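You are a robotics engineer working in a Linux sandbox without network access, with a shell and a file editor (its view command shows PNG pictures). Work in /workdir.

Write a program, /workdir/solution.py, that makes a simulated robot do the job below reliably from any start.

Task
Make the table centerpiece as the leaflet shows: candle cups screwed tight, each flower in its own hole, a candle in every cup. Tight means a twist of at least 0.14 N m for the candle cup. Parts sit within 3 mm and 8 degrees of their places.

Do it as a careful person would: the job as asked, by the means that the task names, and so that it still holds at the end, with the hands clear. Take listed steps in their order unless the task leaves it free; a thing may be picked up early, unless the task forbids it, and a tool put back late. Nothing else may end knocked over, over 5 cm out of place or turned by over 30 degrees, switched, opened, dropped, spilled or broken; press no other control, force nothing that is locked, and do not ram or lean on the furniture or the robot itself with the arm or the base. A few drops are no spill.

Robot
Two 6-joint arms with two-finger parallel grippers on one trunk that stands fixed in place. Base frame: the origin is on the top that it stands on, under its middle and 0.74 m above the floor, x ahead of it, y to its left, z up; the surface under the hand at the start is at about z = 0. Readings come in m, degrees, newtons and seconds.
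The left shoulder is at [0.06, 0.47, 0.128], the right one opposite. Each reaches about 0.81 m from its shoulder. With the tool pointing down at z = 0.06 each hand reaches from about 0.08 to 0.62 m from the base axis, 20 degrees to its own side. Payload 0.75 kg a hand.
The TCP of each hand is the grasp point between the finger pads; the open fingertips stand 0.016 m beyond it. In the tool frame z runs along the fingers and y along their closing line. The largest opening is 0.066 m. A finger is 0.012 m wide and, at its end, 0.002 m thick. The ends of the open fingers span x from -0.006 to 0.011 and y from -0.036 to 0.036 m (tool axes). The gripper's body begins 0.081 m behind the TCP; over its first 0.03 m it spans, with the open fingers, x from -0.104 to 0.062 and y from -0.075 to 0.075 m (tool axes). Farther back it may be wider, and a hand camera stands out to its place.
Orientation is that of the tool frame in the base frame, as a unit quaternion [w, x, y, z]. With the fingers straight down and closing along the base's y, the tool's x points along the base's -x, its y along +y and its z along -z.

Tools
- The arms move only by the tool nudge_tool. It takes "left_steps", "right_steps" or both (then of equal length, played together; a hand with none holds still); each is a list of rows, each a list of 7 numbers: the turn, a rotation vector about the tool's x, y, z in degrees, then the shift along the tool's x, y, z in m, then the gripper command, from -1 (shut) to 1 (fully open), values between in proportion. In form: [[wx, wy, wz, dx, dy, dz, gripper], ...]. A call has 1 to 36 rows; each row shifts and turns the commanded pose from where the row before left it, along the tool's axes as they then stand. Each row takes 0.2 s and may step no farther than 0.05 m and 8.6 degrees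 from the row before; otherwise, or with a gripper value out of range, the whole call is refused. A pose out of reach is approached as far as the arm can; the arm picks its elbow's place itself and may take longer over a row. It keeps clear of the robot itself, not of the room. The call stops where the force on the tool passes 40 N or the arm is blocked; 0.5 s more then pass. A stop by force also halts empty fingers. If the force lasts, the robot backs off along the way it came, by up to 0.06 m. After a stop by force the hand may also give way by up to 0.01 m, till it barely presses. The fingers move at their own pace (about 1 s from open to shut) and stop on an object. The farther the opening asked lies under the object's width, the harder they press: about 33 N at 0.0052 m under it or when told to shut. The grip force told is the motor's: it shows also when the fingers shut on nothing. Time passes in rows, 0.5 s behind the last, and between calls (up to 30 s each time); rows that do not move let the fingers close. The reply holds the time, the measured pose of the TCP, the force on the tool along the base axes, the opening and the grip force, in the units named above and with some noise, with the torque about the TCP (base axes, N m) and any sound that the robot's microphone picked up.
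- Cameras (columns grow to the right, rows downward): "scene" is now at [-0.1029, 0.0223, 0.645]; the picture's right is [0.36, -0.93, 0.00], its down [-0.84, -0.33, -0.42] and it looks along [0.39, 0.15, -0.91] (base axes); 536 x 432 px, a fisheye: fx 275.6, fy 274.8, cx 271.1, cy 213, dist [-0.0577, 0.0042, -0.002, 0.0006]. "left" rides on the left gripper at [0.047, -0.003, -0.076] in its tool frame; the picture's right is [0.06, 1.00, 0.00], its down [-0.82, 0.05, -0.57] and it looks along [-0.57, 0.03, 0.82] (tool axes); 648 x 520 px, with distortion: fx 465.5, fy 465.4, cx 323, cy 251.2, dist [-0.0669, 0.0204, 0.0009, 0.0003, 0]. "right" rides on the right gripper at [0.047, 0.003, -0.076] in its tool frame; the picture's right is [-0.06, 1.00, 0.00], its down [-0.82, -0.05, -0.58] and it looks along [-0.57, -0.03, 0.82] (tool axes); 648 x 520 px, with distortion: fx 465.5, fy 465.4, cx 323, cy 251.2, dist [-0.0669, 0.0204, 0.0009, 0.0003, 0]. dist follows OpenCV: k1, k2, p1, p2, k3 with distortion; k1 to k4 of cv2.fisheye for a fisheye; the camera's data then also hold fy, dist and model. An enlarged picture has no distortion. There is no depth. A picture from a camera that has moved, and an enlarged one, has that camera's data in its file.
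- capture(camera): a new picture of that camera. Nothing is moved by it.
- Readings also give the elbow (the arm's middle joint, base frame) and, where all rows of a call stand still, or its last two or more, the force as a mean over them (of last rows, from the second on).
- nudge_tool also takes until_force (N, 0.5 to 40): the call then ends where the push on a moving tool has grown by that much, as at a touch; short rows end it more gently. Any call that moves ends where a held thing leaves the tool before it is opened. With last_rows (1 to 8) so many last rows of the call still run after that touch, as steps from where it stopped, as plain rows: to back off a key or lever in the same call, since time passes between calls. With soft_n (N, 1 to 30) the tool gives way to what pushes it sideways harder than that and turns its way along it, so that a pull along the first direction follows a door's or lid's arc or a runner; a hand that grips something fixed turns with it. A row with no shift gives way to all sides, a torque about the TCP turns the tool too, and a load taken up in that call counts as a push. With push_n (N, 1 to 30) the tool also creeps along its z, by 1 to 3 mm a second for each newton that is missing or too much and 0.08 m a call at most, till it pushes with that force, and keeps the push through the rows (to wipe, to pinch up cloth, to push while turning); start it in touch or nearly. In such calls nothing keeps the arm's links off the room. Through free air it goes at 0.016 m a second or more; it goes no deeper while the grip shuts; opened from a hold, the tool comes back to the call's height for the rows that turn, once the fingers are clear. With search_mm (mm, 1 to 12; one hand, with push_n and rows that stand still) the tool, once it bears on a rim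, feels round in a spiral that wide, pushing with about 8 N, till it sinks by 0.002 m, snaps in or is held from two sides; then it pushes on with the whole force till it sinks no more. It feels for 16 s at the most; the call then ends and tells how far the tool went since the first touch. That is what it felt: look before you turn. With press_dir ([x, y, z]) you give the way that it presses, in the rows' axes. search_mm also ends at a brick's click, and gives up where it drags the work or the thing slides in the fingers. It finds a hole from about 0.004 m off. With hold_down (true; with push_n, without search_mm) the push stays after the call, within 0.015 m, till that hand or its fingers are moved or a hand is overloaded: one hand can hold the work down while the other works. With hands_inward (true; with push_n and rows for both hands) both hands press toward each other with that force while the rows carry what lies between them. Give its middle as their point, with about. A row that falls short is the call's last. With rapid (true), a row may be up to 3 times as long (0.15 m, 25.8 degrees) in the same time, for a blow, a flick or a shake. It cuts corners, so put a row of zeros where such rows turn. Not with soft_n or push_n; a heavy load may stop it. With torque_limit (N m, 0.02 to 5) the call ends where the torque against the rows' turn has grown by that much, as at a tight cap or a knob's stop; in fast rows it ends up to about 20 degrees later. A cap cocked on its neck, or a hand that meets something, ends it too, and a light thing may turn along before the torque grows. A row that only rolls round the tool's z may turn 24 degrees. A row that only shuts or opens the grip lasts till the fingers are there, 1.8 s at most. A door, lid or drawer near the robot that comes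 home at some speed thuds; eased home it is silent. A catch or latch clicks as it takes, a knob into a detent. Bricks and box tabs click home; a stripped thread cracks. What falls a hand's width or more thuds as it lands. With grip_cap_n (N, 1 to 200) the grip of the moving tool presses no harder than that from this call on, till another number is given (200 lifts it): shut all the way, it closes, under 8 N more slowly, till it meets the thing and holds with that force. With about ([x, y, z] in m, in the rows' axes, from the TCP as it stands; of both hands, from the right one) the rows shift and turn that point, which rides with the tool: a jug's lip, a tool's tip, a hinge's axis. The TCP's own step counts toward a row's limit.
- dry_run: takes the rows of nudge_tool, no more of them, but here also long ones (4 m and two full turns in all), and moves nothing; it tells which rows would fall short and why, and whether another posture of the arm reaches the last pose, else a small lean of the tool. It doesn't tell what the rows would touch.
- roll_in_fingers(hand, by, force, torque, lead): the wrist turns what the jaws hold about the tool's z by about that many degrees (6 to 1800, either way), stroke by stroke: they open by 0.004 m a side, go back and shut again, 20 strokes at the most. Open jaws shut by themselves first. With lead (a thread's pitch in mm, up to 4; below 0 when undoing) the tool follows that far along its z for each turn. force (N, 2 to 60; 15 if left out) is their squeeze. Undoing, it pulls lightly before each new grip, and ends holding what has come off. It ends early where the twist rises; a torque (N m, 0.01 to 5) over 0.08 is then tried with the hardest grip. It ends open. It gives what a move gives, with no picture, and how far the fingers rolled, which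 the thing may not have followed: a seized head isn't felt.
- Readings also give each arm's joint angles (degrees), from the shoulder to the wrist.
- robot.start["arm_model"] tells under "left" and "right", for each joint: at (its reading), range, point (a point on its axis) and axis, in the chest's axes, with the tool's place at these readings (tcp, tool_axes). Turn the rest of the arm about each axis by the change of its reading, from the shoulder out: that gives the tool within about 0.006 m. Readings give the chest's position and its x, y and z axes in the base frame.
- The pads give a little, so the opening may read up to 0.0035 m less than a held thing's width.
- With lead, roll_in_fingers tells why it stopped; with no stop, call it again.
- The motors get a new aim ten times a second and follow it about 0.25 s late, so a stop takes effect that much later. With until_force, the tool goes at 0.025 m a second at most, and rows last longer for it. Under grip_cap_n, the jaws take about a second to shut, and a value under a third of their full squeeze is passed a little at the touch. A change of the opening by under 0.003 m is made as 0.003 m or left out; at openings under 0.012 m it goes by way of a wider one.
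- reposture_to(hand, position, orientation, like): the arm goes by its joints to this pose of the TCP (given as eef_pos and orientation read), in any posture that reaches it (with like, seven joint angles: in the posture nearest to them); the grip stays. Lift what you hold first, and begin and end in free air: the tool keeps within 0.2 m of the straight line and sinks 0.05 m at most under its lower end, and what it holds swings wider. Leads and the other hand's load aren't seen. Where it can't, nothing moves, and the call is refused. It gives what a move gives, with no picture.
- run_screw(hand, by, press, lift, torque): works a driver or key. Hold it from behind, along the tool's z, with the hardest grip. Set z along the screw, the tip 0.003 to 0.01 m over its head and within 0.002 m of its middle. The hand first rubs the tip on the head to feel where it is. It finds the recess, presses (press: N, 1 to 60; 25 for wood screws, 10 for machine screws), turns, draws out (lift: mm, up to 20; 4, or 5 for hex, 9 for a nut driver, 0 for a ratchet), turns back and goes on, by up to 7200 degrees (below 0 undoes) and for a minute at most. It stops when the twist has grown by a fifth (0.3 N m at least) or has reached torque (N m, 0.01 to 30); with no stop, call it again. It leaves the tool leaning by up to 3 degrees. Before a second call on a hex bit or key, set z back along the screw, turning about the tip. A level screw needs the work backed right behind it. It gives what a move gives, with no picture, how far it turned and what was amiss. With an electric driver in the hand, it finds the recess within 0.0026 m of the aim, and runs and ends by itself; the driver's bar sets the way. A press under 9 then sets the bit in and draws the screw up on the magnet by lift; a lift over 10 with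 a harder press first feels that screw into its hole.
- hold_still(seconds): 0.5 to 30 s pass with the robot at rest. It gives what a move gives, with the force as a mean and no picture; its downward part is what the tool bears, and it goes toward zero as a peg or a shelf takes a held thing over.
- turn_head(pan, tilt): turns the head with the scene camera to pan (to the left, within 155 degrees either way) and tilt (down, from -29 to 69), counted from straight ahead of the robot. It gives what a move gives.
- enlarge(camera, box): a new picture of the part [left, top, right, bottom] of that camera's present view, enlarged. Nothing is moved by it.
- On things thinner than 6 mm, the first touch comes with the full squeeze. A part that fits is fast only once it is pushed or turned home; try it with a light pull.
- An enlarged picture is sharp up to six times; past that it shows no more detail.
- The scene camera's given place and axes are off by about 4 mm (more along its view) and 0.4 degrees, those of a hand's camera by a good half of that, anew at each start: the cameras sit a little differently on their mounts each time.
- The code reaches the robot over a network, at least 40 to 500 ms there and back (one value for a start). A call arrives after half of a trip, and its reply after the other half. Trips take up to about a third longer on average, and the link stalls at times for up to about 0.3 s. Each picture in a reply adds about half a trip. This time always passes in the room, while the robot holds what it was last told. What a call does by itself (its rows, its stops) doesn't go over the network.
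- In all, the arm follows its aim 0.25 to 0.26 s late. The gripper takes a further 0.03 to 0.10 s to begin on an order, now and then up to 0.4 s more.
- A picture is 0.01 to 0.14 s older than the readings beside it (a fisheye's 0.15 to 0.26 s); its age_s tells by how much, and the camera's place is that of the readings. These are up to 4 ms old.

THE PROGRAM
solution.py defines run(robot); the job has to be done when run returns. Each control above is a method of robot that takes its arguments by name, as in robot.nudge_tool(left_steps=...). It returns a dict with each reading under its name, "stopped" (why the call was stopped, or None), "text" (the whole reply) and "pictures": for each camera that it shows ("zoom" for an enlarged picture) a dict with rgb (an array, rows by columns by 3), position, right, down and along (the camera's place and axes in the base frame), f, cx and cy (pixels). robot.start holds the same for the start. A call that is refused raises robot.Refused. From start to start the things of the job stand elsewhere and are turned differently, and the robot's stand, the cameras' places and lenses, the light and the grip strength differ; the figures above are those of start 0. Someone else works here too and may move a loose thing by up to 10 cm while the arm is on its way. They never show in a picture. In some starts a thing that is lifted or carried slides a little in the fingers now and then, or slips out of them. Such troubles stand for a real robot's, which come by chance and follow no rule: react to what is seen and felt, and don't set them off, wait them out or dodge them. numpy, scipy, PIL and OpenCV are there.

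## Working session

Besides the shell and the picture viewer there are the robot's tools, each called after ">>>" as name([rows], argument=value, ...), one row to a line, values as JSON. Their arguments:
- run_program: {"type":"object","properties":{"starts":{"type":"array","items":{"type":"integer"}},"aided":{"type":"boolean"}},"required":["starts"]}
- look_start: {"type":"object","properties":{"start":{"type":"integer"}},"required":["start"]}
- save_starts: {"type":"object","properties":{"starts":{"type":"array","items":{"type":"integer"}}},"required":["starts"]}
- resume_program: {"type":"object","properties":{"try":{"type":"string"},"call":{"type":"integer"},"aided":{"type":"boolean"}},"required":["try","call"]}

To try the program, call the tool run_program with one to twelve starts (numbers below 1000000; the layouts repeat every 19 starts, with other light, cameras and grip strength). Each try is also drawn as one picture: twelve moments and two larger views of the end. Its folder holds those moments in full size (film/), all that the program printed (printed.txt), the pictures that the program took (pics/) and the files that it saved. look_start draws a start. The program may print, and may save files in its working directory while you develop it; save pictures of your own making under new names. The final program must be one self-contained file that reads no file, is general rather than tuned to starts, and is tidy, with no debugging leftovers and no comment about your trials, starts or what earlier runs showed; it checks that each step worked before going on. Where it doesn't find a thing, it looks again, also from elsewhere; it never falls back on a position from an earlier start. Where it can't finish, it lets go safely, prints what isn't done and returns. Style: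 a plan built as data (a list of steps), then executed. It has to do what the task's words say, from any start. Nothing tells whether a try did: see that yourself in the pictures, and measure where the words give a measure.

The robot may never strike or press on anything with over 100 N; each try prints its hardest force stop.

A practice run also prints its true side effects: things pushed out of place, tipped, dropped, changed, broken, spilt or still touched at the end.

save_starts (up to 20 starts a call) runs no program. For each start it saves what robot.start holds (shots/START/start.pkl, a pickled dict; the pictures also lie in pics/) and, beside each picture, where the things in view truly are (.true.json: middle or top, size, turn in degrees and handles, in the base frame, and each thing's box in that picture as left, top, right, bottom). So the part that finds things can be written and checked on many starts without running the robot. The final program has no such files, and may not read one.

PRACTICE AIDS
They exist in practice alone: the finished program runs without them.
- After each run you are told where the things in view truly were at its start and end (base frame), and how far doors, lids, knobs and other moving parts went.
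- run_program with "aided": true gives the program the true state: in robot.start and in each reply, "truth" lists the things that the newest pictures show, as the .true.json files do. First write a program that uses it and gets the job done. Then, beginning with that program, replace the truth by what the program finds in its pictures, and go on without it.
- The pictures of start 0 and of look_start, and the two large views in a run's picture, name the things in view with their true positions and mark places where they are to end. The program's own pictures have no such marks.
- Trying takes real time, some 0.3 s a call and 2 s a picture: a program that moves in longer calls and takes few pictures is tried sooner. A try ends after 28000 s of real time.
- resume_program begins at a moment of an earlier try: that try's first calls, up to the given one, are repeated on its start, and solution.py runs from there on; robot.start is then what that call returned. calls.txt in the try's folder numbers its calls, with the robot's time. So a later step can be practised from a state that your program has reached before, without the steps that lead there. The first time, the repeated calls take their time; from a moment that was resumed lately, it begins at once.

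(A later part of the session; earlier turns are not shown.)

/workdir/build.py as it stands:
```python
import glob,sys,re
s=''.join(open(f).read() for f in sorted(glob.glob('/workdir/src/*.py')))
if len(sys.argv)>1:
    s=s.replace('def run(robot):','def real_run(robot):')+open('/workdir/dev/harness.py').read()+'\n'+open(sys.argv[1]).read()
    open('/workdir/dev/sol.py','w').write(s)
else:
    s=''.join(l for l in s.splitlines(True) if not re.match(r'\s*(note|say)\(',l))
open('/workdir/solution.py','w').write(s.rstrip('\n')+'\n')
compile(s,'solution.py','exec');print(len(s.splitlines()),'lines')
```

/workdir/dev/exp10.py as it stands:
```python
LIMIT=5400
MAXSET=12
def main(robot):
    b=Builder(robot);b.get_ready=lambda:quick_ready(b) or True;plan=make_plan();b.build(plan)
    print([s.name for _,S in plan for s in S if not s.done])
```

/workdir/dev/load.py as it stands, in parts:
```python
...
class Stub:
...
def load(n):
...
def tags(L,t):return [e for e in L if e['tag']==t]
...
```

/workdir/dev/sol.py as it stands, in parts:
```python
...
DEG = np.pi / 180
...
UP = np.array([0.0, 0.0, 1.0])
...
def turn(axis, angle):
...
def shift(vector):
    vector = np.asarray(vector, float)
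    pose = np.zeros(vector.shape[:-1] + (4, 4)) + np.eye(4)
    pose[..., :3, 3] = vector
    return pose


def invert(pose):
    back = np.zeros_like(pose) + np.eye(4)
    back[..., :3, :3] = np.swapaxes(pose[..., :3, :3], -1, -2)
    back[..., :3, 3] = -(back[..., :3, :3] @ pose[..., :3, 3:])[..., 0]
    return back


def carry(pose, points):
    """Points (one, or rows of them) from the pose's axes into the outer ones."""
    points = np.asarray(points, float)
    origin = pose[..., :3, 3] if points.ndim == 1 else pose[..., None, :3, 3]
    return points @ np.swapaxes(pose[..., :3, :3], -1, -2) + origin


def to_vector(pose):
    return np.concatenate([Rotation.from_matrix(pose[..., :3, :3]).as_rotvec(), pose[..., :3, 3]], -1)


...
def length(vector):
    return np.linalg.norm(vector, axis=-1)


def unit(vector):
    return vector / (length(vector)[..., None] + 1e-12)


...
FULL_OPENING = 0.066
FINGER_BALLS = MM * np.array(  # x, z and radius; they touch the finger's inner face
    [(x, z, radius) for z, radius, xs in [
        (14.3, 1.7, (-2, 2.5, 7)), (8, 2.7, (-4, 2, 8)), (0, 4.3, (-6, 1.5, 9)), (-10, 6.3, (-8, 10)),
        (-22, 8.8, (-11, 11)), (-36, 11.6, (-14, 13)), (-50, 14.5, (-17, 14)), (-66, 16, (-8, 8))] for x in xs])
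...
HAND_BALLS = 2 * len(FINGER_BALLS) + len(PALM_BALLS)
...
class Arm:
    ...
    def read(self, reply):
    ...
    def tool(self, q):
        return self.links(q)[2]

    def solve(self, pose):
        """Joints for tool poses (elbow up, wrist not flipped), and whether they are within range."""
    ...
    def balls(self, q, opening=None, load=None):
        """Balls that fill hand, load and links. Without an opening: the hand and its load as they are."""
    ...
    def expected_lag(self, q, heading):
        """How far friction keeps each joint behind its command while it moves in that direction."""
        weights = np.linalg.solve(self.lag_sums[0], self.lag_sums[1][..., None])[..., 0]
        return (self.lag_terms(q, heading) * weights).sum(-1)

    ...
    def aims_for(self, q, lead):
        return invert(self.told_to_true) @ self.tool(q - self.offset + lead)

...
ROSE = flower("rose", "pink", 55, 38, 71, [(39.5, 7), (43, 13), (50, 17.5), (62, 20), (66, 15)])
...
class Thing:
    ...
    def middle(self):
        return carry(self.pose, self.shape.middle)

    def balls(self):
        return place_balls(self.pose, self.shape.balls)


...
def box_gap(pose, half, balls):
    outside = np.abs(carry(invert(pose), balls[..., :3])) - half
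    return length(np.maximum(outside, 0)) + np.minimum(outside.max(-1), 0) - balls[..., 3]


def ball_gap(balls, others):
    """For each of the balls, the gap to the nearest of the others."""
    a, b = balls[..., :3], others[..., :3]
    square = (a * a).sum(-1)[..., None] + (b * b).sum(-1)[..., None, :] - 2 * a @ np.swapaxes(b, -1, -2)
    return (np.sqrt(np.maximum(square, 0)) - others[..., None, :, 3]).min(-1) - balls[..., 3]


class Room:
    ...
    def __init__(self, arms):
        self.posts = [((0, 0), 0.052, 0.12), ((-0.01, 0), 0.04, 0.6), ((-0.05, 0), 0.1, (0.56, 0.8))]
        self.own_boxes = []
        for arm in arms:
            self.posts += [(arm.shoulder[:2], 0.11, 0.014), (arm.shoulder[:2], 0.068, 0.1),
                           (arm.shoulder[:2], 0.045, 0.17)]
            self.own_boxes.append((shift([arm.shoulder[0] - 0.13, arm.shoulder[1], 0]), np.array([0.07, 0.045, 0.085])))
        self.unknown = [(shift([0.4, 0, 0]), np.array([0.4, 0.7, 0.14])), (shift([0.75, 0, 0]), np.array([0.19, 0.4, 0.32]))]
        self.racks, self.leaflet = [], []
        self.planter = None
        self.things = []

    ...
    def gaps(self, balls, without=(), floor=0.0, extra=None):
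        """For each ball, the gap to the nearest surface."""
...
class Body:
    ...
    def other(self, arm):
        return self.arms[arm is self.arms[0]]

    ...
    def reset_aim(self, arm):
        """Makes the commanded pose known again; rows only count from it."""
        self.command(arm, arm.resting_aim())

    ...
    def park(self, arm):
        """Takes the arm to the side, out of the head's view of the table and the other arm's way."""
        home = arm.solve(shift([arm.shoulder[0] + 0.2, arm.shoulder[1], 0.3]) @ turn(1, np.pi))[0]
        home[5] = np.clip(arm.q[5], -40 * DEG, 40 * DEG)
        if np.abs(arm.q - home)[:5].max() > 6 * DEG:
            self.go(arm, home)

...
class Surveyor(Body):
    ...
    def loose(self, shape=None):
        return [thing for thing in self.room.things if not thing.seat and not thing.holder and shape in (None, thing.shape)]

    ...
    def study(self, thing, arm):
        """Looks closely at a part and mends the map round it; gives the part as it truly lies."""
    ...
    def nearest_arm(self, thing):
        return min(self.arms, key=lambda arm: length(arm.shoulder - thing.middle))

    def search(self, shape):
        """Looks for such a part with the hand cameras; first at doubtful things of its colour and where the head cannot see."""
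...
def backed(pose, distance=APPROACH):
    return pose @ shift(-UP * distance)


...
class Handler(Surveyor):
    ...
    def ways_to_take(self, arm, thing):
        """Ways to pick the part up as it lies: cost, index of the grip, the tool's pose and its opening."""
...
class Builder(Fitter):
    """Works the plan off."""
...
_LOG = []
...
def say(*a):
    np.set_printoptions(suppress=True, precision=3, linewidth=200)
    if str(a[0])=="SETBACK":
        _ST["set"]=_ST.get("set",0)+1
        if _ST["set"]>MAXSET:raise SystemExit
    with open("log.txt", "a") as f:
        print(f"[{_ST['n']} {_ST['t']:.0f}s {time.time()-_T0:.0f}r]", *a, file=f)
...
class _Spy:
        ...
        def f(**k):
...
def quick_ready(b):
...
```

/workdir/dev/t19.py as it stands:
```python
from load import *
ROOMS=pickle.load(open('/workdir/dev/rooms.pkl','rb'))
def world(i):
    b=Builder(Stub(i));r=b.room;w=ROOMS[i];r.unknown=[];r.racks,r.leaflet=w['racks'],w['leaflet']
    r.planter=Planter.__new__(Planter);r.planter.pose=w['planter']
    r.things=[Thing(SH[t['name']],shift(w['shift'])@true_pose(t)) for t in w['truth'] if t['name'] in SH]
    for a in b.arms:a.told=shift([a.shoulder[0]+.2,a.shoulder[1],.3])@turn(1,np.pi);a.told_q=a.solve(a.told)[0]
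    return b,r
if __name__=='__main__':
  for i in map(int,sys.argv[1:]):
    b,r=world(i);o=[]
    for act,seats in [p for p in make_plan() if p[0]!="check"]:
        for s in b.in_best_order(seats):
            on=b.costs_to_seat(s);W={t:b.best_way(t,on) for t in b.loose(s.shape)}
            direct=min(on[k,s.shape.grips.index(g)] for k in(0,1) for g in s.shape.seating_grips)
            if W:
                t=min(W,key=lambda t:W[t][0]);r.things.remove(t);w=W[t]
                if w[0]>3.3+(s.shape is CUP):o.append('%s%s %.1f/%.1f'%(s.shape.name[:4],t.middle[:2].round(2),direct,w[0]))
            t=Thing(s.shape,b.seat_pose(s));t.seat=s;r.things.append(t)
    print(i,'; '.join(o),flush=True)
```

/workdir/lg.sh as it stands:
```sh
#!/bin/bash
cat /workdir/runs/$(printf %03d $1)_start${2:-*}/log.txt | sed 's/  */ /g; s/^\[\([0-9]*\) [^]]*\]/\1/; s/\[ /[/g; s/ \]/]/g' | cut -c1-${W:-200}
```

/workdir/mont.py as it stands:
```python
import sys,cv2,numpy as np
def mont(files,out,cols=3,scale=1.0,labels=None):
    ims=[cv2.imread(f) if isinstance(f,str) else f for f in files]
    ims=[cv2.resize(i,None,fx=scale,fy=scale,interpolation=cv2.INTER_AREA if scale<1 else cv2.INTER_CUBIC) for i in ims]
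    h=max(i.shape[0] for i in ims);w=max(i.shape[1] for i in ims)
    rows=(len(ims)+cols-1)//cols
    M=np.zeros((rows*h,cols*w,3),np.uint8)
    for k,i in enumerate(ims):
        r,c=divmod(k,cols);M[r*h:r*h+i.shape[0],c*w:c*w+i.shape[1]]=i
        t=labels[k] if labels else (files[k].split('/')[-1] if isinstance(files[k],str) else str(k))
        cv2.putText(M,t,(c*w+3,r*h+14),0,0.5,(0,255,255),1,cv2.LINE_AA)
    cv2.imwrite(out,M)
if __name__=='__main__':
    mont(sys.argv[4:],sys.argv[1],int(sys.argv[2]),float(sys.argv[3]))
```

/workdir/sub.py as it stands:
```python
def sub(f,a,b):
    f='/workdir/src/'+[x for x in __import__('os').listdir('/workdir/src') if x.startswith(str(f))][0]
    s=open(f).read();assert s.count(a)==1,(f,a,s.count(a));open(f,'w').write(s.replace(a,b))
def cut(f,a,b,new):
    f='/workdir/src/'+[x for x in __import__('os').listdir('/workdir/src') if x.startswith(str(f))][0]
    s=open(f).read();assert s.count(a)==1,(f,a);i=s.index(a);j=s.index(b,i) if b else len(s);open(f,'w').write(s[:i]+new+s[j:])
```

```bash
cd /workdir; W=170 ./lg.sh 33 2 | awk '$1>560 && $1<690' | head -30; cd dev; cat > t33.py <<'E'
from load import *
d=sys.argv[1];L,P=load(d);b=Builder(Stub(int(d.split('_')[1])))
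for rg in sys.argv[2:]:
  lo,hi=map(int,rg.split('-'))
  for e in tags(L,'call'):
    if lo<=e['n']<=hi:
        r=e['r'];k=e['k']
        if 'time' not in r or e['name'] in('enlarge',):print(e['n'],e['name'],k.get('camera'));continue
        s=k.get('hand') or ('left' if 'left_steps' in k else 'right')
        t=[l for l in r['text'].split('\n') if not any(l.startswith(x) for x in('time','left_','right_','chest','head'))]
        print(e['n'],e['name'][:5],s,len(k.get(s+'_steps',[])),'t%.1f'%r['time'],r[s+'_eef_pos'],np.round(r[s+'_joint angles']).astype(int).tolist(),np.round(r[s+'_force']).astype(int).tolist(),r[s+'_gripper_width'],' '.join(t)[:int(os.environ.get('W',200))])
E
python3 t33.py 33_2 579-584 606-613
```

```text
564 sits hole 10 2 q 0.88 [-0.7 0.7 -0.] TRUTH d[-2.8 1.9 -0.] tilt 0/0.8
564 ===== put in rose hole 5
576 pick rose [0.199 -0.507 0.018] tilt 71 q 0.9 right 0.058 -45 cost 3.13 open 0.055 TRUTH d[-1.1 1. -1.3] tilt 71/71.5
580 hover 0.91 0.9 [-0.235 -0.801 0.511]
583 SETBACK the arm fell short of its aim
598 pick rose [0.198 -0.506 0.018] tilt 71 q 0.91 right 0.058 -90 cost 3.2 open 0.055 TRUTH d[-1.5 1.8 -1.8] tilt 71/70.8
601 hover 0.93 0.91 [-0.066 0.171 0.505]
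612 SETBACK the fingers did not get round the part
626 pick rose [0.199 -0.506 0.018] tilt 71 q 0.9 right 0.058 -70 cost 3.3 open 0.055 TRUTH d[-1.3 1.7 -1.9] tilt 71/71.4
629 hover 0.89 0.9 [-0.441 0.078 0.9]
640 SETBACK the fingers did not get round the part
654 pick rose [0.199 -0.506 0.019] tilt 71 q 0.92 right 0.058 -45 cost 3.49 open 0.055 TRUTH d[-1.4 1.8 -1.1] tilt 71/70.6
657 hover 0.93 0.92 [-0.078 -0.152 0.178]
663 SETBACK the arm fell short of its aim
664 REFUSED reposture_to it found no way there; nothing moved
678 pick rose [0.198 -0.506 0.018] tilt 72 q 0.9 right 0.058 -110 cost 3.74 open 0.055 TRUTH d[-1.5 1.9 -1.3] tilt 71/71.9
681 hover 0.91 0.9 [0.051 0.225 0.195]
684 SETBACK the arm fell short of its aim
579 nudge right 7 t956.2 [0.1983, -0.543, 0.0732] [-44, -15, 0, 142, 13, 75, -147] [1, 0, 3] 0.0546 right joints allow a turn about the tool's z of: [320.0, -20.0]
580 enlarge right
581 nudge right 5 t957.2 [0.1974, -0.5409, 0.069] [-44, -15, 0, 142, 13, 74, -147] [0, 0, 3] 0.0546 right hand out of reach, approached as far as the arm can: row 1 (row 1: the arm would meet the robot's body; short by 0.006 m and 0.0 degrees) right joints allow a turn about the tool's z of: [0.0, -
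582 nudge right 1 t958.0 [0.1972, -0.5407, 0.0688] [-44, -15, 0, 143, 13, 74, -147] [0, -1, 3] 0.0546 right hand out of reach, approached as far as the arm can: row 1 (row 1: the arm would meet the robot's body; short by 0.035 m and 7.0 degrees) right joints allow a turn about the tool's z of: [0.0, -
583 nudge right 1 t958.8 [0.1971, -0.5406, 0.0686] [-44, -15, 0, 143, 13, 74, -147] [0, -1, 2] 0.0546 right hand out of reach, approached as far as the arm can: row 1 (row 1: the arm would meet the robot's body; short by 0.033 m and 6.0 degrees) right joints allow a turn about the tool's z of: [0.0, -
584 hold_ right 0 t960.4 [0.1968, -0.5402, 0.0682] [-44, -15, 0, 143, 13, 74, -147] [0, 0, 2] 0.0546 
606 nudge right 1 t983.9 [0.2127, -0.4986, 0.0619] [14, -19, 0, 148, -21, 68, -70] [0, 1, 3] 0.0546 right hand out of reach, approached as far as the arm can: row 1 (row 1: the arm would meet the robot's body; short by 0.012 m and 1.0 degrees) right joints allow a turn about the tool's z of: [10.0, 
607 nudge right 9 t986.3 [0.2265, -0.4918, 0.0808] [16, -20, 0, 144, -21, 72, -70] [1, 1, 3] 0.0546 right joints allow a turn about the tool's z of: [240.0, -100.0]
608 nudge right 1 t987.1 [0.2226, -0.4986, 0.0844] [16, -20, 0, 144, -22, 74, -70] [3, 0, -1] 0.0546 right joints allow a turn about the tool's z of: [240.0, -100.0]
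609 nudge right 1 t987.9 [0.2231, -0.4993, 0.085] [16, -20, 0, 144, -23, 74, -70] [3, -1, 0] 0.0546 right joints allow a turn about the tool's z of: [240.0, -100.0]
610 nudge right 1 t988.7 [0.2234, -0.4994, 0.0852] [17, -20, 0, 144, -23, 74, -69] [4, 1, 0] 0.0546 right joints allow a turn about the tool's z of: [240.0, -100.0]
611 nudge right 1 t989.5 [0.2236, -0.4991, 0.085] [17, -20, 0, 144, -23, 74, -68] [4, 0, 0] 0.0546 right joints allow a turn about the tool's z of: [240.0, -100.0]
612 nudge right 1 t990.3 [0.2235, -0.4991, 0.0849] [17, -20, 0, 144, -23, 74, -68] [4, 0, -1] 0.0546 right joints allow a turn about the tool's z of: [240.0, -100.0]
613 hold_ right 0 t991.9 [0.2232, -0.4992, 0.0848] [17, -20, 0, 144, -23, 74, -68] [3, 0, 0] 0.0546 
```

```bash
cd /workdir/dev; cat > t34.py <<'E'
from load import *
import re
b=Builder(Stub(2));b.room.unknown=[]
names=['finger']*(2*len(FINGER_BALLS))+['rail']*6+['cam','cam2','motor','br1','br2','wr1','wr2']+['fore%d'%i for i in range(6)]+['up%d'%i for i in range(3)]
for d in sorted(glob.glob('/workdir/runs/0*_start*')):
    if not os.path.exists(d+'/log.pkl'):continue
    try:L=pickle.load(open(d+'/log.pkl','rb'))
    except Exception:continue
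    last=None
    for e in L:
        if e.get('tag')!='call' or 'text' not in e['r']:continue
        t=e['r']['text']
        m=re.search(r'(left|right) hand out of reach.*?\((row \d+: .*?)\)',t)
        if m:
            a=b.arms[m[1]=='right']
            for x in b.arms:x.read(e['r'])
            if last is not None and np.abs(last-a.told_q).max()<5*DEG:continue
            last=a.told_q
            B=a.balls(a.told_q);g=b.room.gaps(B,floor=-1);up=ball_gap(B[:HAND_BALLS],B[-3:]);o=b.other(a);og=ball_gap(B,o.balls(o.told_q))
            print(os.path.basename(d),e['n'],m[1][0],(a.told_q/DEG).round().astype(int).tolist(),m[2][7:55],'| room',names[g.argmin()],int(g.min()*1e3),'up',names[up.argmin()],int(up.min()*1e3),'oth',int(og.min()*1e3))
E
python3 t34.py | tail -40
```

```text
019_start2 186 l [-67, 39, 56, 18, 42, 155] the arm can't take that pose from this posture;  | room up0 33 up wr2 254 oth 299
027_start2 745 r [14, -20, 148, -20, 69, -71] the arm would meet the robot's body; short by 0. | room rail 37 up rail 98 oth 761
027_start2 776 r [-1, -21, 142, -6, 76, -96] the arm would meet the robot's body; short by 0. | room finger 44 up rail 88 oth 765
027_start2 794 r [14, -20, 148, -20, 67, -71] the arm would meet the robot's body; short by 0. | room rail 36 up rail 100 oth 763
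027_start2 821 r [-45, -15, 143, 13, 72, -148] the arm would meet the robot's body; short by 0. | room wr2 36 up br2 81 oth 826
033_start2 581 r [-44, -15, 142, 13, 74, -147] the arm would meet the robot's body; short by 0. | room wr2 36 up br2 81 oth 824
033_start2 602 r [14, -19, 148, -20, 69, -70] the arm would meet the robot's body; short by 0. | room rail 37 up rail 98 oth 767
033_start2 635 r [-5, -21, 142, -4, 74, -100] the arm would meet the robot's body; short by 0. | room finger 43 up rail 90 oth 778
033_start2 659 r [-35, -22, 142, 15, 79, -139] the arm would meet the robot's body; short by 0. | room finger 43 up br2 88 oth 813
033_start2 680 r [35, -8, 146, -28, 75, -47] the arm would meet the robot's body; short by 0. | room rail 39 up rail 103 oth 713
033_start2 704 r [-11, -19, 146, -6, 65, -100] the arm would meet the robot's body; short by 0. | room finger 37 up rail 104 oth 805
033_start2 729 r [-44, -16, 143, 12, 72, -145] the arm would meet the robot's body; short by 0. | room wr2 39 up br2 84 oth 821
033_start2 752 r [13, -21, 148, -19, 68, -71] the arm would meet the robot's body; short by 0. | room rail 35 up rail 98 oth 766
033_start2 776 r [-38, -8, 142, 11, 71, -132] the arm would meet the robot's body; short by 0. | room finger 30 up br2 106 oth 840
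033_start2 802 r [15, -21, 148, -20, 68, 110] the arm would meet the robot's body; short by 0. | room rail 35 up rail 95 oth 778
033_start2 1352 r [-39, -24, 141, 9, 80, -117]  the arm would meet the robot's body; short by 0 | room finger 41 up rail 85 oth 801
033_start7 399 l [-69, 12, 105, 69, 42, 133]  the arm would meet the other arm; short by 0.02 | room up0 42 up wr2 214 oth -5
033_start7 401 r [55, 27, 65, 37, 76, 21] the arm would meet the other arm; short by 0.045 | room up0 34 up wr2 248 oth -5
033_start7 1400 l [-51, 11, 101, -64, 55, -72] the arm can't take that pose from this posture;  | room up0 43 up wr2 218 oth -8
```

```bash
cd /workdir; cat > dev/exp13.py <<'E'
LIMIT=1500
MAXSET=8
def main(robot):
    b=Builder(robot);rng=np.random.default_rng(int(abs(robot.start['left_eef_pos'][0])*1e4));b.room.unknown=[]
    for a in b.arms:b.reset_aim(a);b.park(a)
    out=[];t0=time.time()
    for k in range(1400):
        a=b.arms[k%2];sg=1 if a.side=='left' else -1
        for _ in range(300):
            if k%10<7:
                r,h=rng.uniform(.09,.2),rng.uniform(-100,100)*DEG;p=np.append(a.shoulder[:2]+r*np.array([np.cos(h),np.sin(h)]),rng.uniform(.012,.04))
            else:
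                r,h=rng.uniform(.05,.16),rng.uniform(-100,100)*DEG;p=np.array([r*np.cos(h),r*np.sin(h),rng.uniform(.012,.04)])
            pose=shift(p)@turn(2,rng.uniform(0,7))@turn(1,np.pi-rng.uniform(0,55)*DEG)@turn(2,rng.uniform(0,7))
            q,ok=a.solve(pose)
            if ok and -.005<b.room.gaps(a.balls(q)[:HAND_BALLS],floor=-1).min()<.05:break
        out_dir=unit((p-(a.shoulder if k%10<7 else 0))*[1,1,0])
        q1,ok1=a.solve(shift(out_dir*.07+UP*.05)@pose)
        if not(ok and ok1) or np.abs(q1-q).max()>50*DEG:continue
        path=np.concatenate([np.linspace(a.told_q,q1,9)[1:],np.linspace(q1,q,25)[1:]]);poses=np.concatenate([a.aim[None],a.tool(path)])
        st=to_vector(invert(poses[:-1])@poses[1:]);rows=[[*(s[:3]/DEG).tolist(),*s[3:].tolist(),1.0] for s in st]
        try:r=robot.dry_run(**{a.side+'_steps':rows})
        except robot.Refused:continue
        out.append((a.side,path,r['text']))
        if time.time()-t0>500:break
    pickle.dump(out,open('dry.pkl','wb'));_LOG.clear()
E
python3 build.py dev/exp13.py
```

```text
2120 lines
```

>>> run_program(starts=[2], aided=true)

```text
start 2: the program ran to its end; ended at 146 s after 1294 calls; force stops 0; side effects: none; picture: runs/034_start2/film.png
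truly, at the start (base frame, m): moss planter middle [0.36, -0.03, 0.028], turned -90.0 degrees; rose pick middle [0.227, 0.1, 0.013], turned 157.0 degrees; marigold pick middle [0.203, -0.169, 0.019], turned 41.0 degrees; hydrangea pick middle [0.222, -0.029, 0.02], turned 38.0 degrees; marigold pick middle [0.483, -0.101, 0.019], turned -73.0 degrees; rose pick middle [0.544, -0.253, 0.013], turned 158.0 degrees; rose pick middle [0.066, 0.167, 0.013], turned 16.0 degrees; hydrangea pick middle [0.386, -0.501, 0.02], turned -116.0 degrees; marigold pick middle [0.309, 0.455, 0.019], turned -30.0 degrees; hydrangea pick middle [0.179, -0.28, 0.02], turned -21.0 degrees; rose pick middle [0.198, -0.488, 0.013], turned 10.0 degrees; taper candle middle [0.49, 0.359, 0.071], turned -100.0 degrees; taper candle middle [0.48, 0.3, 0.071], turned -100.0 degrees; taper candle middle [0.47, 0.24, 0.071], turned -100.0 degrees; candle cup middle [0.41, -0.252, 0.02], turned -90.0 degrees; candle cup middle [0.525, -0.354, 0.02], turned 30.0 degrees
truly, at the end (base frame, m): moss planter middle [0.36, -0.03, 0.028], turned -90.0 degrees; rose pick middle [0.227, 0.1, 0.013], turned 157.0 degrees; marigold pick middle [0.203, -0.169, 0.019], turned 41.0 degrees; hydrangea pick middle [0.222, -0.029, 0.02], turned 38.0 degrees; marigold pick middle [0.483, -0.101, 0.019], turned -73.0 degrees; rose pick middle [0.544, -0.253, 0.013], turned 158.0 degrees; rose pick middle [0.066, 0.167, 0.013], turned 16.0 degrees; hydrangea pick middle [0.386, -0.501, 0.02], turned -116.0 degrees; marigold pick middle [0.309, 0.455, 0.019], turned -30.0 degrees; hydrangea pick middle [0.179, -0.28, 0.02], turned -21.0 degrees; rose pick middle [0.198, -0.488, 0.013], turned 10.0 degrees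; taper candle middle [0.49, 0.359, 0.071], turned -100.0 degrees; taper candle middle [0.48, 0.3, 0.071], turned -100.0 degrees; taper candle middle [0.47, 0.24, 0.071], turned -100.0 degrees; candle cup middle [0.41, -0.252, 0.02], turned -90.0 degrees; candle cup middle [0.525, -0.354, 0.02], turned 30.0 degrees
```

```bash
cd /workdir/dev; cat > t35.py <<'E'
from load import *
import re,collections
D=pickle.load(open('/workdir/runs/034_start2/dry.pkl','rb'));print(len(D))
print(collections.Counter(re.sub(r'[-\d.]+','#',t)[:150] for _,_,t in D).most_common(6))
print([t for _,_,t in D if 'body' in t][3][:700])
E
python3 t35.py
```

```text
1290
[('every row is in reach', 787), ("left hand would fall short: row #, #, #, #, #, #, #, #, #, # (row #: the arm would meet the robot's body; short by # m and # degrees; no clear posture", 30), ("left hand would fall short: row #, #, # (row #: the arm would meet the robot's body; short by # m and # degrees; no clear posture reaches the last pos", 29), ("left hand would fall short: row # (row #: the arm would meet the robot's body; short by # m and # degrees; no clear posture reaches the last pose from", 29), ("left hand would fall short: row #, #, #, #, #, #, #, # (row #: the arm would meet the robot's body; short by # m and # degrees; no clear posture reach", 28), ("left hand would fall short: row #, #, #, #, #, # (row #: the arm would meet the robot's body; short by # m and # degrees; no clear posture reaches the", 27)]
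right hand would fall short: row 20, 21, 22, 24, 25, 26, 27, 28, 29, 30, 31, 32 (row 20: the arm would meet the robot's body; short by 0.004 m and 0.0 degrees; no clear posture reaches the last pose from here)
```

```bash
cd /workdir/dev; cat > t35.py <<'E'
from load import *
import re,collections
D=pickle.load(open('/workdir/runs/034_start2/dry.pkl','rb'))
b=Builder(Stub(2));r=b.room;r.unknown=[]
names=np.array(['finger']*(2*len(FINGER_BALLS))+['rail']*6+['cam','cam2','motor','br1','br2','wr1','wr2']+['fore%d'%i for i in range(6)]+['up%d'%i for i in range(3)])
BD=[];OK=[]
for side,path,t in D:
    a=b.arms[side=='right']
    if t.startswith('every'):OK.append((a,path[-1]))
    elif 'body' in t:
        k=int(re.search(r'short: row (\d+)',t)[1])
        if k>9:BD.append((a,path[k-1]))
def post(B,c,w,top,bottom=-1):
    side,end=np.hypot(B[:,0]-c[0],B[:,1]-c[1])-w,np.maximum(B[:,2]-top,bottom-B[:,2])
    return np.hypot(np.maximum(side,0),np.maximum(end,0))+np.minimum(np.maximum(side,end),0)-B[:,3]
def feats(a,q):
    B=a.balls(q,.066)[:HAND_BALLS+6];s=a.shoulder
    G=[post(B,s,.11,.014),post(B,s,.068,.1),post(B,s,.045,.17),post(B,(0,0),.052,.12),post(B,(-.01,0),.04,.6)]
    return [g.min()*1e3 for g in G],[names[g.argmin()] for g in G]
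if __name__=='__main__':
  for nm,S in(('BD',BD),('OK',OK)):
    F=[feats(*x) for x in S];G=np.array([f[0] for f in F]);N=np.array([f[1] for f in F]);near=np.array([abs(a.tool(q)[1,3])>.25 for a,q in S])
    for z,cols in((near,[0,1,2]),(~near,[3,4])):
        print(nm,z.sum(),cols)
        for c in cols:print('  ',c,np.percentile(G[z,c],[0,1,10,50,90,99,100]).round(),collections.Counter(N[z,c]).most_common(3))
        print('  min',np.percentile(G[z][:,cols].min(1),[0,1,10,50,90,99,100]).round())
E
python3 t35.py | sed 's/np.str_//g'
```

```text
BD 497 [0, 1, 2]
   0 [-1.  2. 15. 29. 44. 57. 60.] [(('finger'), 470), (('br2'), 13), (('cam'), 12)]
   1 [-4.  7. 22. 34. 45. 48. 49.] [(('finger'), 218), (('rail'), 176), (('cam'), 64)]
   2 [-2.  8. 32. 51. 67. 71. 72.] [(('rail'), 229), (('finger'), 118), (('br2'), 64)]
  min [-4. -0. 12. 26. 36. 44. 45.]
BD 6 [3, 4]
   3 [ -2.  -2.  -1.  -0.  84. 159. 168.] [(('finger'), 6)]
   4 [ 19.  19.  20.  21. 102. 174. 182.] [(('finger'), 6)]
  min [ -2.  -2.  -1.  -0.  84. 159. 168.]
OK 464 [0, 1, 2]
   0 [-4.  6. 20. 36. 50. 67. 71.] [(('finger'), 452), (('cam'), 10), (('rail'), 1)]
   1 [ -5.  -1.  20.  48.  76.  92. 100.] [(('finger'), 187), (('rail'), 100), (('cam'), 93)]
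   2 [ -4.   0.  31.  68.  99. 114. 122.] [(('finger'), 148), (('rail'), 117), (('br2'), 101)]
  min [-5. -2. 12. 32. 46. 58. 71.]
OK 323 [3, 4]
   3 [-5. -5. -1. 18. 39. 48. 50.] [(('finger'), 104), (('rail'), 96), (('cam'), 68)]
   4 [-29.  -4.   9.  32.  56.  68.  69.] [(('finger'), 88), (('rail'), 84), (('br2'), 74)]
  min [-29.  -5.  -1.  17.  38.  48.  50.]
```

```bash
cd /workdir/dev; cat > t36.py <<'E'
from t35 import *
# free-space map: union of the hand's balls in accepted postures, at several heights
ims=[]
xs,ys=np.meshgrid(np.arange(-.08,.2,.002),np.arange(-.18,.18,.002))
for side in('left','right'):
  allok=[(a,q) for a,q in OK if a.side==side]+[(a,p[int(re.search(r'short: row (\d+)',t)[1])-3]) for s,p,t in D for a in b.arms if s==a.side==side and 'body' in t]
  for z in(.015,.04,.08,.12):
    im=np.zeros(xs.shape+(3,),np.uint8)
    for a,q in allok:
        B=a.balls(q,.066)[:HAND_BALLS];B=B[np.abs(B[:,2]-z)<B[:,3]]
        for x,y,zz,rr in B:cv2.circle(im,(int((x-a.shoulder[0]+.08)/.002),int((y-a.shoulder[1]+.18)/.002)),int(np.sqrt(rr**2-(zz-z)**2)/.002),(0,160,0),-1)
    im=cv2.resize(im,None,fx=2.4,fy=2.4,interpolation=0)
    c=(int(40*2.4),int(90*2.4))
    for rr in(.05,.1,.15):cv2.circle(im,c,int(rr/.002*2.4),(255,255,255),1)
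    ims.append(im)
mont(ims,'/workdir/v/a.png',4)
E
python3 t36.py
```

```text
(no output)
```

View /workdir/v/a.png

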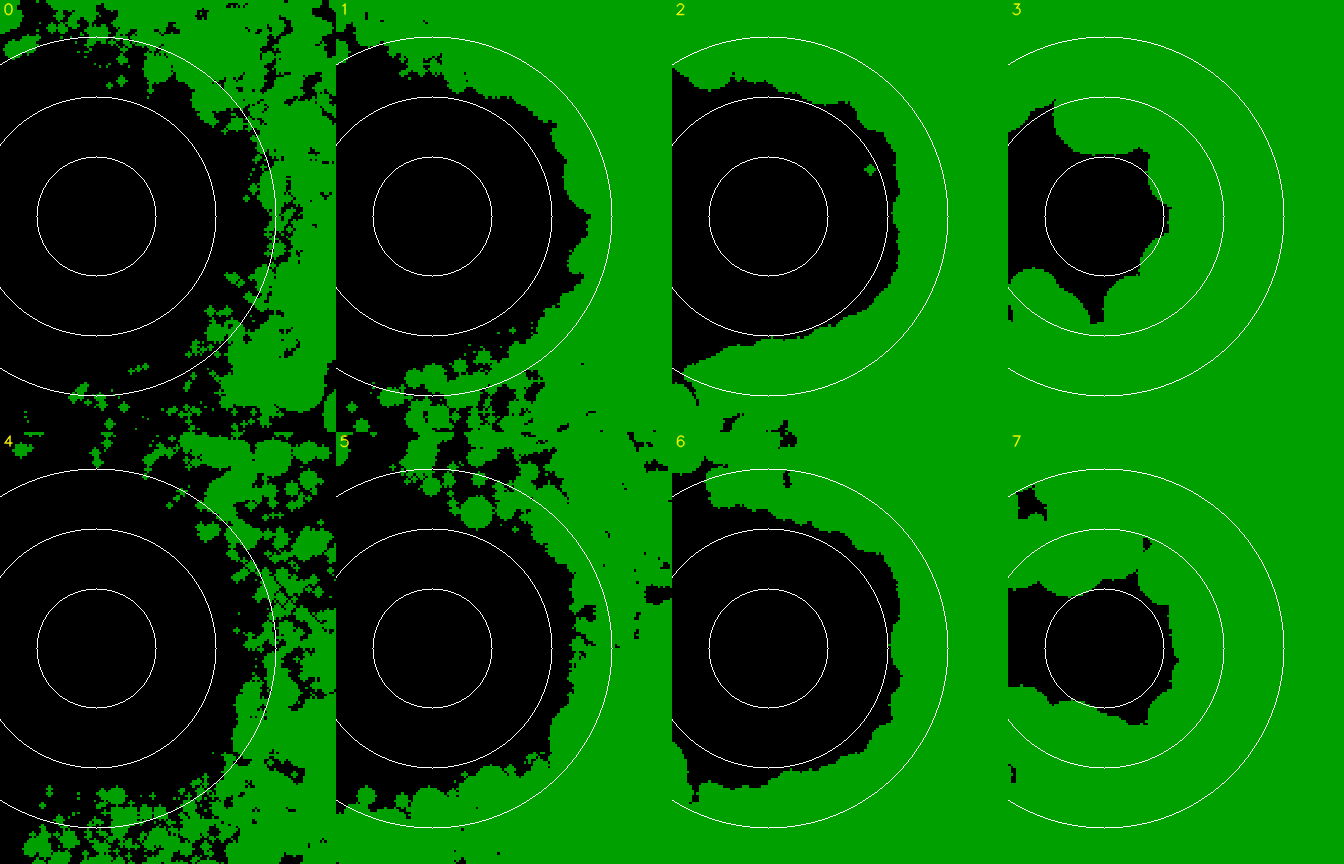

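```bash
cd /workdir/dev; cat > t37.py <<'E'
from t35 import *
def rel(S):
    o=[]
    for a,q in S:
        if abs(a.tool(q)[1,3])>.25:
            B=a.balls(q,.066)[:HAND_BALLS].copy();B[:,:2]-=a.shoulder[:2];o.append(B)
    return np.array(o)
Bd,Ok=rel(BD),rel(OK)
def posts(p,B):
    g=[]
    for cx,w,top in p.reshape(-1,3):
        side,end=np.hypot(B[...,0]-cx,B[...,1])-w,B[...,2]-top
        g.append(np.hypot(np.maximum(side,0),np.maximum(end,0))+np.minimum(np.maximum(side,end),0)-B[...,3])
    return np.min(g,0)
def boxes(p,B):
    return np.min([box_gap(shift([-.1,0,0]),np.array([x+.1,y,z]),B)-rr for x,y,z,rr in p.reshape(-1,4)],0)
for f,p0 in((posts,[0,.135,.03,0,.11,.09]),(posts,[0,.135,.03,0,.12,.06,0,.11,.09]),(boxes,[.08,.08,.04,.04]),(boxes,[.09,.09,.01,.04,.06,.06,.06,.04])):
    res=lambda p:np.concatenate([f(p,Bd).min(1),np.minimum(f(p,Ok).min(1),0)])*1e3
    s=least_squares(res,p0,loss='soft_l1',x_scale=.01)
    print(f.__name__,s.x.round(3),'BD',np.percentile(f(s.x,Bd).min(1)*1e3,[0,1,10,50,90,99,100]).round(),'OK',np.percentile(f(s.x,Ok).min(1)*1e3,[0,1,5,10]).round())
E
python3 t37.py
```

```text
posts [ 0.036  0.054 -0.014  0.006  0.106  0.079] BD [-17. -11.  -7.   0.   5.   9.  16.] OK [-11.  -5.   1.   3.]
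posts [ 0.006  0.101 -0.006  0.007  0.107  0.064  0.005  0.105  0.081] BD [-16. -11.  -7.   0.   6.   9.  13.] OK [-9. -4.  0.  3.]
boxes [0.034 0.026 0.047 0.076] BD [-30. -15.  -6.   1.   7.  15.  16.] OK [-23. -15.  -4.  -1.]
boxes [ 0.226  0.117 -1.317  0.081  0.034  0.026  0.047  0.076] BD [-30. -15.  -6.   1.   7.  15.  16.] OK [-23. -15.  -4.  -1.]
```

```bash
cd /workdir; python3 - <<'E'
from sub import *
sub(60,'''            self.posts += [(arm.shoulder[:2], 0.11, 0.014), (arm.shoulder[:2], 0.068, 0.1),
                           (arm.shoulder[:2], 0.045, 0.17)]''','''            self.posts += [(arm.shoulder[:2] + [0.006, 0], 0.11, 0.083), (arm.shoulder[:2], 0.05, 0.17)]''')
E
python3 build.py dev/exp10.py; cd dev; cat > t38.py <<'E'
from t19 import *
for i in range(19):
    b,r=world(i)
    for t in b.loose():
        a=b.nearest_arm(t);d=length((t.middle-a.shoulder)[:2])
        if d<.19:
            W=sorted(b.ways_to_take(a,t),key=lambda w:w[0])
            def g(w):
                B=a.balls(a.solve(w[2])[0],w[3])[:HAND_BALLS];side,end=np.hypot(B[:,0]-a.shoulder[0]-.006,B[:,1]-a.shoulder[1])-.106,B[:,2]-.079
                return int(1e3*(np.hypot(np.maximum(side,0),np.maximum(end,0))+np.minimum(np.maximum(side,end),0)-B[:,3]).min())
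            print(i,t.shape.name,t.middle[:2].round(3),'d%.3f'%d,len(W),[(round(float(w[0]),1),t.shape.grips[w[1]].angle,g(w)) for w in W[:4]])
E
python3 t38.py
```

```text
2098 lines
0 rose [ 0.19  -0.405] d0.145 17 [(0.9, -90, 17), (0.9, -115, 20), (1.0, -115, 25), (1.7, 90, 16)]
2 rose [ 0.197 -0.505] d0.141 3 [(3.9, -90, 3), (5.2, -45, 1), (5.6, 45, 1)]
3 marigold [0.058 0.284] d0.186 76 [(0.0, -90, 53), (0.0, -90, 28), (0.1, -110, 60), (0.1, -90, 46)]
3 rose [0.197 0.56 ] d0.164 38 [(0.8, 45, 17), (1.0, 28, 7), (1.3, 45, 6), (1.4, 28, 9)]
3 rose [ 0.073 -0.305] d0.166 42 [(0.1, -70, 12), (0.1, -90, 30), (0.2, 70, 9), (0.3, -110, 31)]
5 candle cup [ 0.115 -0.333] d0.148 68 [(0.1, -15, 28), (0.1, -15, 24), (0.1, -15, 19), (0.1, -15, 15)]
6 rose [0.199 0.368] d0.172 0 []
6 hydrangea [ 0.147 -0.347] d0.151 42 [(0.1, -90, 13), (0.1, 90, 11), (0.2, -115, 30), (0.2, 115, 28)]
8 marigold [0.146 0.314] d0.179 71 [(0.0, -90, 44), (0.1, -90, 21), (0.1, -90, 38), (0.1, -110, 51)]
8 hydrangea [ 0.082 -0.295] d0.176 41 [(0.1, 90, 21), (0.2, 90, 16), (0.2, 70, 52), (0.2, 70, 47)]
9 rose [ 0.09  -0.287] d0.186 28 [(0.0, 70, 28), (0.2, 45, 67), (0.5, 70, 26), (0.6, 45, 68)]
9 rose [0.226 0.535] d0.178 32 [(0.1, 70, 13), (0.1, -70, 11), (0.3, -45, 24), (1.1, 70, 17)]
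10 rose [ 0.231 -0.431] d0.175 49 [(0.0, 70, 11), (0.2, -70, 9), (0.2, 45, 27), (0.3, -45, 25)]
11 rose [0.138 0.351] d0.142 9 [(2.6, -90, 5), (3.5, 90, 5), (3.5, -20, 4), (4.0, 45, 3)]
12 hydrangea [ 0.23  -0.498] d0.172 67 [(0.0, -90, 36), (0.1, 90, 27), (0.1, -110, 17), (0.2, -90, 46)]
12 candle cup [ 0.142 -0.343] d0.151 75 [(0.1, -15, 32), (0.1, -15, 24), (0.1, -15, 23), (0.1, -15, 15)]
13 rose [0.162 0.348] d0.159 3 [(2.7, -90, 44), (3.7, -90, 33), (4.4, -90, 44)]
13 hydrangea [ 0.186 -0.36 ] d0.167 56 [(0.0, -90, 37), (0.1, 90, 33), (0.2, -115, 59), (0.2, -110, 18)]
15 hydrangea [0.134 0.296] d0.189 67 [(0.0, -90, 26), (0.0, -90, 16), (0.1, 90, 16), (0.1, 90, 24)]
16 marigold [ 0.172 -0.392] d0.136 35 [(0.2, -115, 22), (0.3, -115, 26), (0.3, -90, 9), (0.3, 115, 28)]
16 rose [0.135 0.302] d0.184 42 [(0.0, 70, 27), (0.2, 70, 37), (0.2, 45, 55), (0.2, -70, 32)]
17 hydrangea [ 0.087 -0.298] d0.174 41 [(0.1, 90, 20), (0.1, 70, 49), (0.2, -90, 26), (0.2, 90, 14)]
18 marigold [0.224 0.466] d0.164 46 [(0.4, 90, 19), (0.4, -90, 19), (0.6, 115, 16), (0.8, -115, 16)]
```

```bash
cd /workdir/dev; cat > t37.py <<'E'
from t35 import *
def rel(S):
    o=[]
    for a,q in S:
        if abs(a.tool(q)[1,3])>.25:
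            B=a.balls(q,.066)[:HAND_BALLS].copy();B[:,:2]-=a.shoulder[:2];o.append((B,a.tool(q),a.shoulder,q))
    return o
Bd,Ok=rel(BD),rel(OK)
def local(S,pts):return np.array([carry(T,pts)-[*s[:2],0] for _,T,s,_ in S])
def post(p,X):
    cx,w,top,sl=p;side,end=np.hypot(X[...,0]-cx,X[...,1])-w+sl*X[...,2],X[...,2]-top
    return np.hypot(np.maximum(side,0),np.maximum(end,0))+np.minimum(np.maximum(side,end),0)
def box(p,X):
    x,y,z,_=p;o=np.abs(X-[-.1,0,0])-[x+.1,y,z];return length(np.maximum(o,0))+np.minimum(o.max(-1),0)
def model(f,p,S):
    h=p[4:].reshape(-1,4);h=np.concatenate([h,h*[1,-1,1,1]])
    return (f(p[:4],local(S,h[:,:3]))-h[:,3])
rng=np.random.default_rng(0)
H=np.array([[0,.035,.012,.02],[0,.04,-.02,.03],[0,.05,-.05,.035],[0,.065,-.09,.04],[.05,0,-.085,.035],[-.09,0,-.118,.05],[0,0,-.15,.05]])
for f,p0 in((post,[0,.09,.06,0]),(box,[.08,.08,.06,0])):
    p0=np.concatenate([p0,H.ravel()])
    res=lambda p:np.concatenate([model(f,p,Bd).min(1),np.minimum(model(f,p,Ok).min(1),0),(p-p0)*.03])*1e3
    s=least_squares(res,p0,loss='soft_l1',x_scale=.01,max_nfev=40)
    print(f.__name__,s.x[:4].round(3),'BD',np.percentile(model(f,s.x,Bd).min(1)*1e3,[0,1,10,50,90,99,100]).round(),'OK',np.percentile(model(f,s.x,Ok).min(1)*1e3,[0,1,5,10]).round())
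    print((s.x[4:].reshape(-1,4)*1e3).round().tolist(),np.bincount(model(f,s.x,Bd).argmin(1)%len(H)))
E
python3 t37.py
```

```text
post [ 0.005  0.097  0.079 -0.227] BD [-15. -12.  -6.   0.   5.   8.  12.] OK [-6. -4.  0.  3.]
[[3.0, 27.0, 13.0, 9.0], [-1.0, 37.0, -24.0, 11.0], [0.0, 35.0, -53.0, 24.0], [-1.0, 48.0, -83.0, 22.0], [37.0, -0.0, -83.0, 17.0], [-91.0, 19.0, -89.0, 4.0], [-12.0, 42.0, -206.0, 20.0]] [ 68  70 230  82  29  18]
box [ 0.021  0.015  0.059 -0.   ] BD [-16. -11.  -5.   0.   6.  19.  36.] OK [-19.  -3.   1.   4.]
[[1.0, 31.0, 3.0, 100.0], [17.0, 55.0, -44.0, 96.0], [-5.0, 34.0, -70.0, 125.0], [-1.0, 56.0, -94.0, 112.0], [85.0, 14.0, -99.0, 64.0], [-273.0, -43.0, -173.0, 30.0], [0.0, 0.0, -150.0, 50.0]] [121 134 151  64  23   4]
```

```bash
cd /workdir; cat > dev/exp13.py <<'E'
LIMIT=1500
MAXSET=8
def main(robot):
    b=Builder(robot);quick_ready(b);r=b.room
    t=min(b.loose(ROSE),key=lambda t:length((t.middle-b.nearest_arm(t).shoulder)[:2]));a=b.nearest_arm(t)
    t=b.study(t,a);say(t.middle,t.pose[:3,2])
    r.posts=[(c,.085 if w==.11 else w,h) for c,w,h in r.posts]
    W=sorted(b.ways_to_take(a,t),key=lambda w:w[0]);say(len(W));out=[]
    for cost,i,pose,op in W[:120]:
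        res=[]
        for grip in(2*op/FULL_OPENING-1,1.0):
            q1=a.solve(backed(pose))[0];q=a.solve(backed(pose,np.arange(.024,-.013,-.002)[:,None]))[0]
            path=np.concatenate([np.linspace(a.q,q1,15)[1:],q]);poses=np.concatenate([a.aim[None],a.aims_for(path,a.expected_lag(q[-1],np.sign(q[-1]-q1)))])
            st=to_vector(invert(poses[:-1])@poses[1:]);rows=[[*(s[:3]/DEG).tolist(),*s[3:].tolist(),grip] for s in st]
            x=robot.dry_run(**{a.side+'_steps':rows})['text']
            import re
            m=re.search(r'short: row (\d+)',x);res.append((int(m[1])-27)*2 if m else 99)
        B=a.balls(a.solve(pose)[0],op)[:HAND_BALLS];side,end=np.hypot(B[:,0]-a.shoulder[0]-.006,B[:,1]-a.shoulder[1])-.106,B[:,2]-.079
        g=int(1e3*(np.hypot(np.maximum(side,0),np.maximum(end,0))+np.minimum(np.maximum(side,end),0)-B[:,3]).min())
        G=t.shape.grips[i]
        if res[0]>-8:say('%.1f'%cost,G.station,G.angle,op,'z',pose[:3,2].round(2),'ytilt %.2f'%pose[2,1],'gap',g,res)
E
python3 build.py dev/exp13.py
```

```text
2114 lines
```

>>> run_program(starts=[2,11], aided=true)

```text
start 2: the program ran to its end; ended at 25 s after 52 calls; force stops 0; side effects: none; picture: runs/035_start2/film.png
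truly, at the start (base frame, m): moss planter middle [0.36, -0.03, 0.028], turned -90.0 degrees; rose pick middle [0.227, 0.1, 0.013], turned 157.0 degrees; marigold pick middle [0.203, -0.169, 0.019], turned 41.0 degrees; hydrangea pick middle [0.222, -0.029, 0.02], turned 38.0 degrees; marigold pick middle [0.483, -0.101, 0.019], turned -73.0 degrees; rose pick middle [0.544, -0.253, 0.013], turned 158.0 degrees; rose pick middle [0.066, 0.167, 0.013], turned 16.0 degrees; hydrangea pick middle [0.386, -0.501, 0.02], turned -116.0 degrees; marigold pick middle [0.309, 0.455, 0.019], turned -30.0 degrees; hydrangea pick middle [0.179, -0.28, 0.02], turned -21.0 degrees; rose pick middle [0.198, -0.488, 0.013], turned 10.0 degrees; taper candle middle [0.49, 0.359, 0.071], turned -100.0 degrees; taper candle middle [0.48, 0.3, 0.071], turned -100.0 degrees; taper candle middle [0.47, 0.24, 0.071], turned -100.0 degrees; candle cup middle [0.41, -0.252, 0.02], turned -90.0 degrees; candle cup middle [0.525, -0.354, 0.02], turned 30.0 degrees
truly, at the end (base frame, m): moss planter middle [0.36, -0.03, 0.028], turned -90.0 degrees; rose pick middle [0.227, 0.1, 0.013], turned 157.0 degrees; marigold pick middle [0.203, -0.169, 0.019], turned 41.0 degrees; hydrangea pick middle [0.222, -0.029, 0.02], turned 38.0 degrees; marigold pick middle [0.483, -0.101, 0.019], turned -73.0 degrees; rose pick middle [0.544, -0.253, 0.013], turned 158.0 degrees; rose pick middle [0.066, 0.167, 0.013], turned 16.0 degrees; hydrangea pick middle [0.386, -0.501, 0.02], turned -116.0 degrees; marigold pick middle [0.309, 0.455, 0.019], turned -30.0 degrees; hydrangea pick middle [0.179, -0.28, 0.02], turned -21.0 degrees; rose pick middle [0.198, -0.488, 0.013], turned 10.0 degrees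; taper candle middle [0.49, 0.359, 0.071], turned -100.0 degrees; taper candle middle [0.48, 0.3, 0.071], turned -100.0 degrees; taper candle middle [0.47, 0.24, 0.071], turned -100.0 degrees; candle cup middle [0.41, -0.252, 0.02], turned -90.0 degrees; candle cup middle [0.525, -0.354, 0.02], turned 30.0 degrees

start 11: the program ran to its end; ended at 33 s after 88 calls; force stops 0; side effects: none; picture: runs/035_start11/film.png
truly, at the start (base frame, m): moss planter middle [0.247, 0.117, 0.028], turned -176.0 degrees; rose pick middle [0.116, 0.345, 0.013], turned 102.0 degrees; marigold pick middle [0.293, -0.073, 0.019], turned 42.0 degrees; hydrangea pick middle [0.498, 0.13, 0.02], turned -60.0 degrees; marigold pick middle [0.285, 0.476, 0.029], turned 63.0 degrees; rose pick middle [0.456, -0.431, 0.013], turned -77.0 degrees; rose pick middle [0.444, 0.552, 0.013], turned -125.0 degrees; hydrangea pick middle [0.129, -0.108, 0.02], turned -52.0 degrees; marigold pick middle [0.52, 0.411, 0.019], turned 88.0 degrees; hydrangea pick middle [0.314, -0.475, 0.02], turned -158.0 degrees; rose pick middle [0.492, -0.031, 0.013], turned -98.0 degrees; taper candle middle [0.426, 0.445, 0.071], turned -82.0 degrees; taper candle middle [0.434, 0.385, 0.071], turned -82.0 degrees; taper candle middle [0.442, 0.326, 0.071], turned -82.0 degrees; candle cup middle [0.495, -0.148, 0.02], turned -133.0 degrees; candle cup middle [0.101, -0.267, 0.02], turned 16.0 degrees
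truly, at the end (base frame, m): moss planter middle [0.247, 0.117, 0.028], turned -176.0 degrees; rose pick middle [0.116, 0.345, 0.013], turned 102.0 degrees; marigold pick middle [0.293, -0.073, 0.019], turned 42.0 degrees; hydrangea pick middle [0.498, 0.13, 0.02], turned -60.0 degrees; rose pick middle [0.456, -0.431, 0.013], turned -77.0 degrees; rose pick middle [0.444, 0.552, 0.013], turned -125.0 degrees; hydrangea pick middle [0.129, -0.108, 0.02], turned -52.0 degrees; marigold pick middle [0.52, 0.411, 0.019], turned 88.0 degrees; hydrangea pick middle [0.314, -0.475, 0.02], turned -158.0 degrees; rose pick middle [0.492, -0.031, 0.013], turned -98.0 degrees; taper candle middle [0.426, 0.445, 0.071], turned -82.0 degrees; taper candle middle [0.434, 0.385, 0.071], turned -82.0 degrees; taper candle middle [0.442, 0.326, 0.071], turned -82.0 degrees; candle cup middle [0.495, -0.148, 0.02], turned -133.0 degrees; candle cup middle [0.101, -0.267, 0.02], turned 16.0 degrees; candle cup middle [0.525, -0.28, 0.02], turned 51.0 degrees
```

```bash
cd /workdir; W=130 ./lg.sh 35 2 | head -24;  W=130 ./lg.sh 35 11 | head -20
```

```text
14 bow None -3.197278911564626
18 [0.199 -0.507 0.018] [0.093 -0.944 0.317]
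18 17
52 end
14 bow None -1.816326530612245
16 bow -1 -1.8231292517006803
18 bow 1 -2.693877551020408
22 [0.137 0.349 0.018] [0.928 0.201 0.315]
22 33
88 end
```

```bash
cd /workdir; python3 - <<'E'
s=open('dev/exp13.py').read()
s=s.replace("if res[0]>-8:say(","say(").replace("np.arange(.024,-.013,-.002)","np.arange(.048,-.025,-.004)").replace("-27)*2","-27)*4")
s=s.replace("    W=sorted","    say('err',a.offset/DEG,(a.told[:3,3]-a.pose[:3,3])*1e3)\n    W=sorted")
s+='''
    import re
    u=unit((t.middle-a.shoulder)*[1,1,0]);h=np.arctan2(u[1],u[0])
    for lean in(0,15,30,45):
      o=[]
      for spin in(0,90,180,270):
        for grip in(-1.,1.):
            poses=shift(a.shoulder*[1,1,0]+u*np.arange(.19,.075,-.005)[:,None]+UP*.004)@turn(2,h)@turn(1,np.pi+lean*DEG)@turn(2,spin*DEG)@shift(-UP*.016)
            q=a.solve(poses)[0];q=np.unwrap(q,axis=0)
            path=np.concatenate([np.linspace(a.q,q[0],13)[1:],q]);poses=np.concatenate([a.aim[None],a.tool(path)])
            st=to_vector(invert(poses[:-1])@poses[1:]);rows=[[*(s[:3]/DEG).tolist(),*s[3:].tolist(),grip] for s in st]
            x=robot.dry_run(**{a.side+'_steps':rows})['text'];m=re.search(r'short: row (\\d+)',x);o.append((190-5*(int(m[1])-13),'body' in x) if m else None)
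      say('lean',lean,poses[-1][:3,2].round(2),o)
'''
open('dev/exp13.py','w').write(s)
E
python3 build.py dev/exp13.py
```

```text
2128 lines
```

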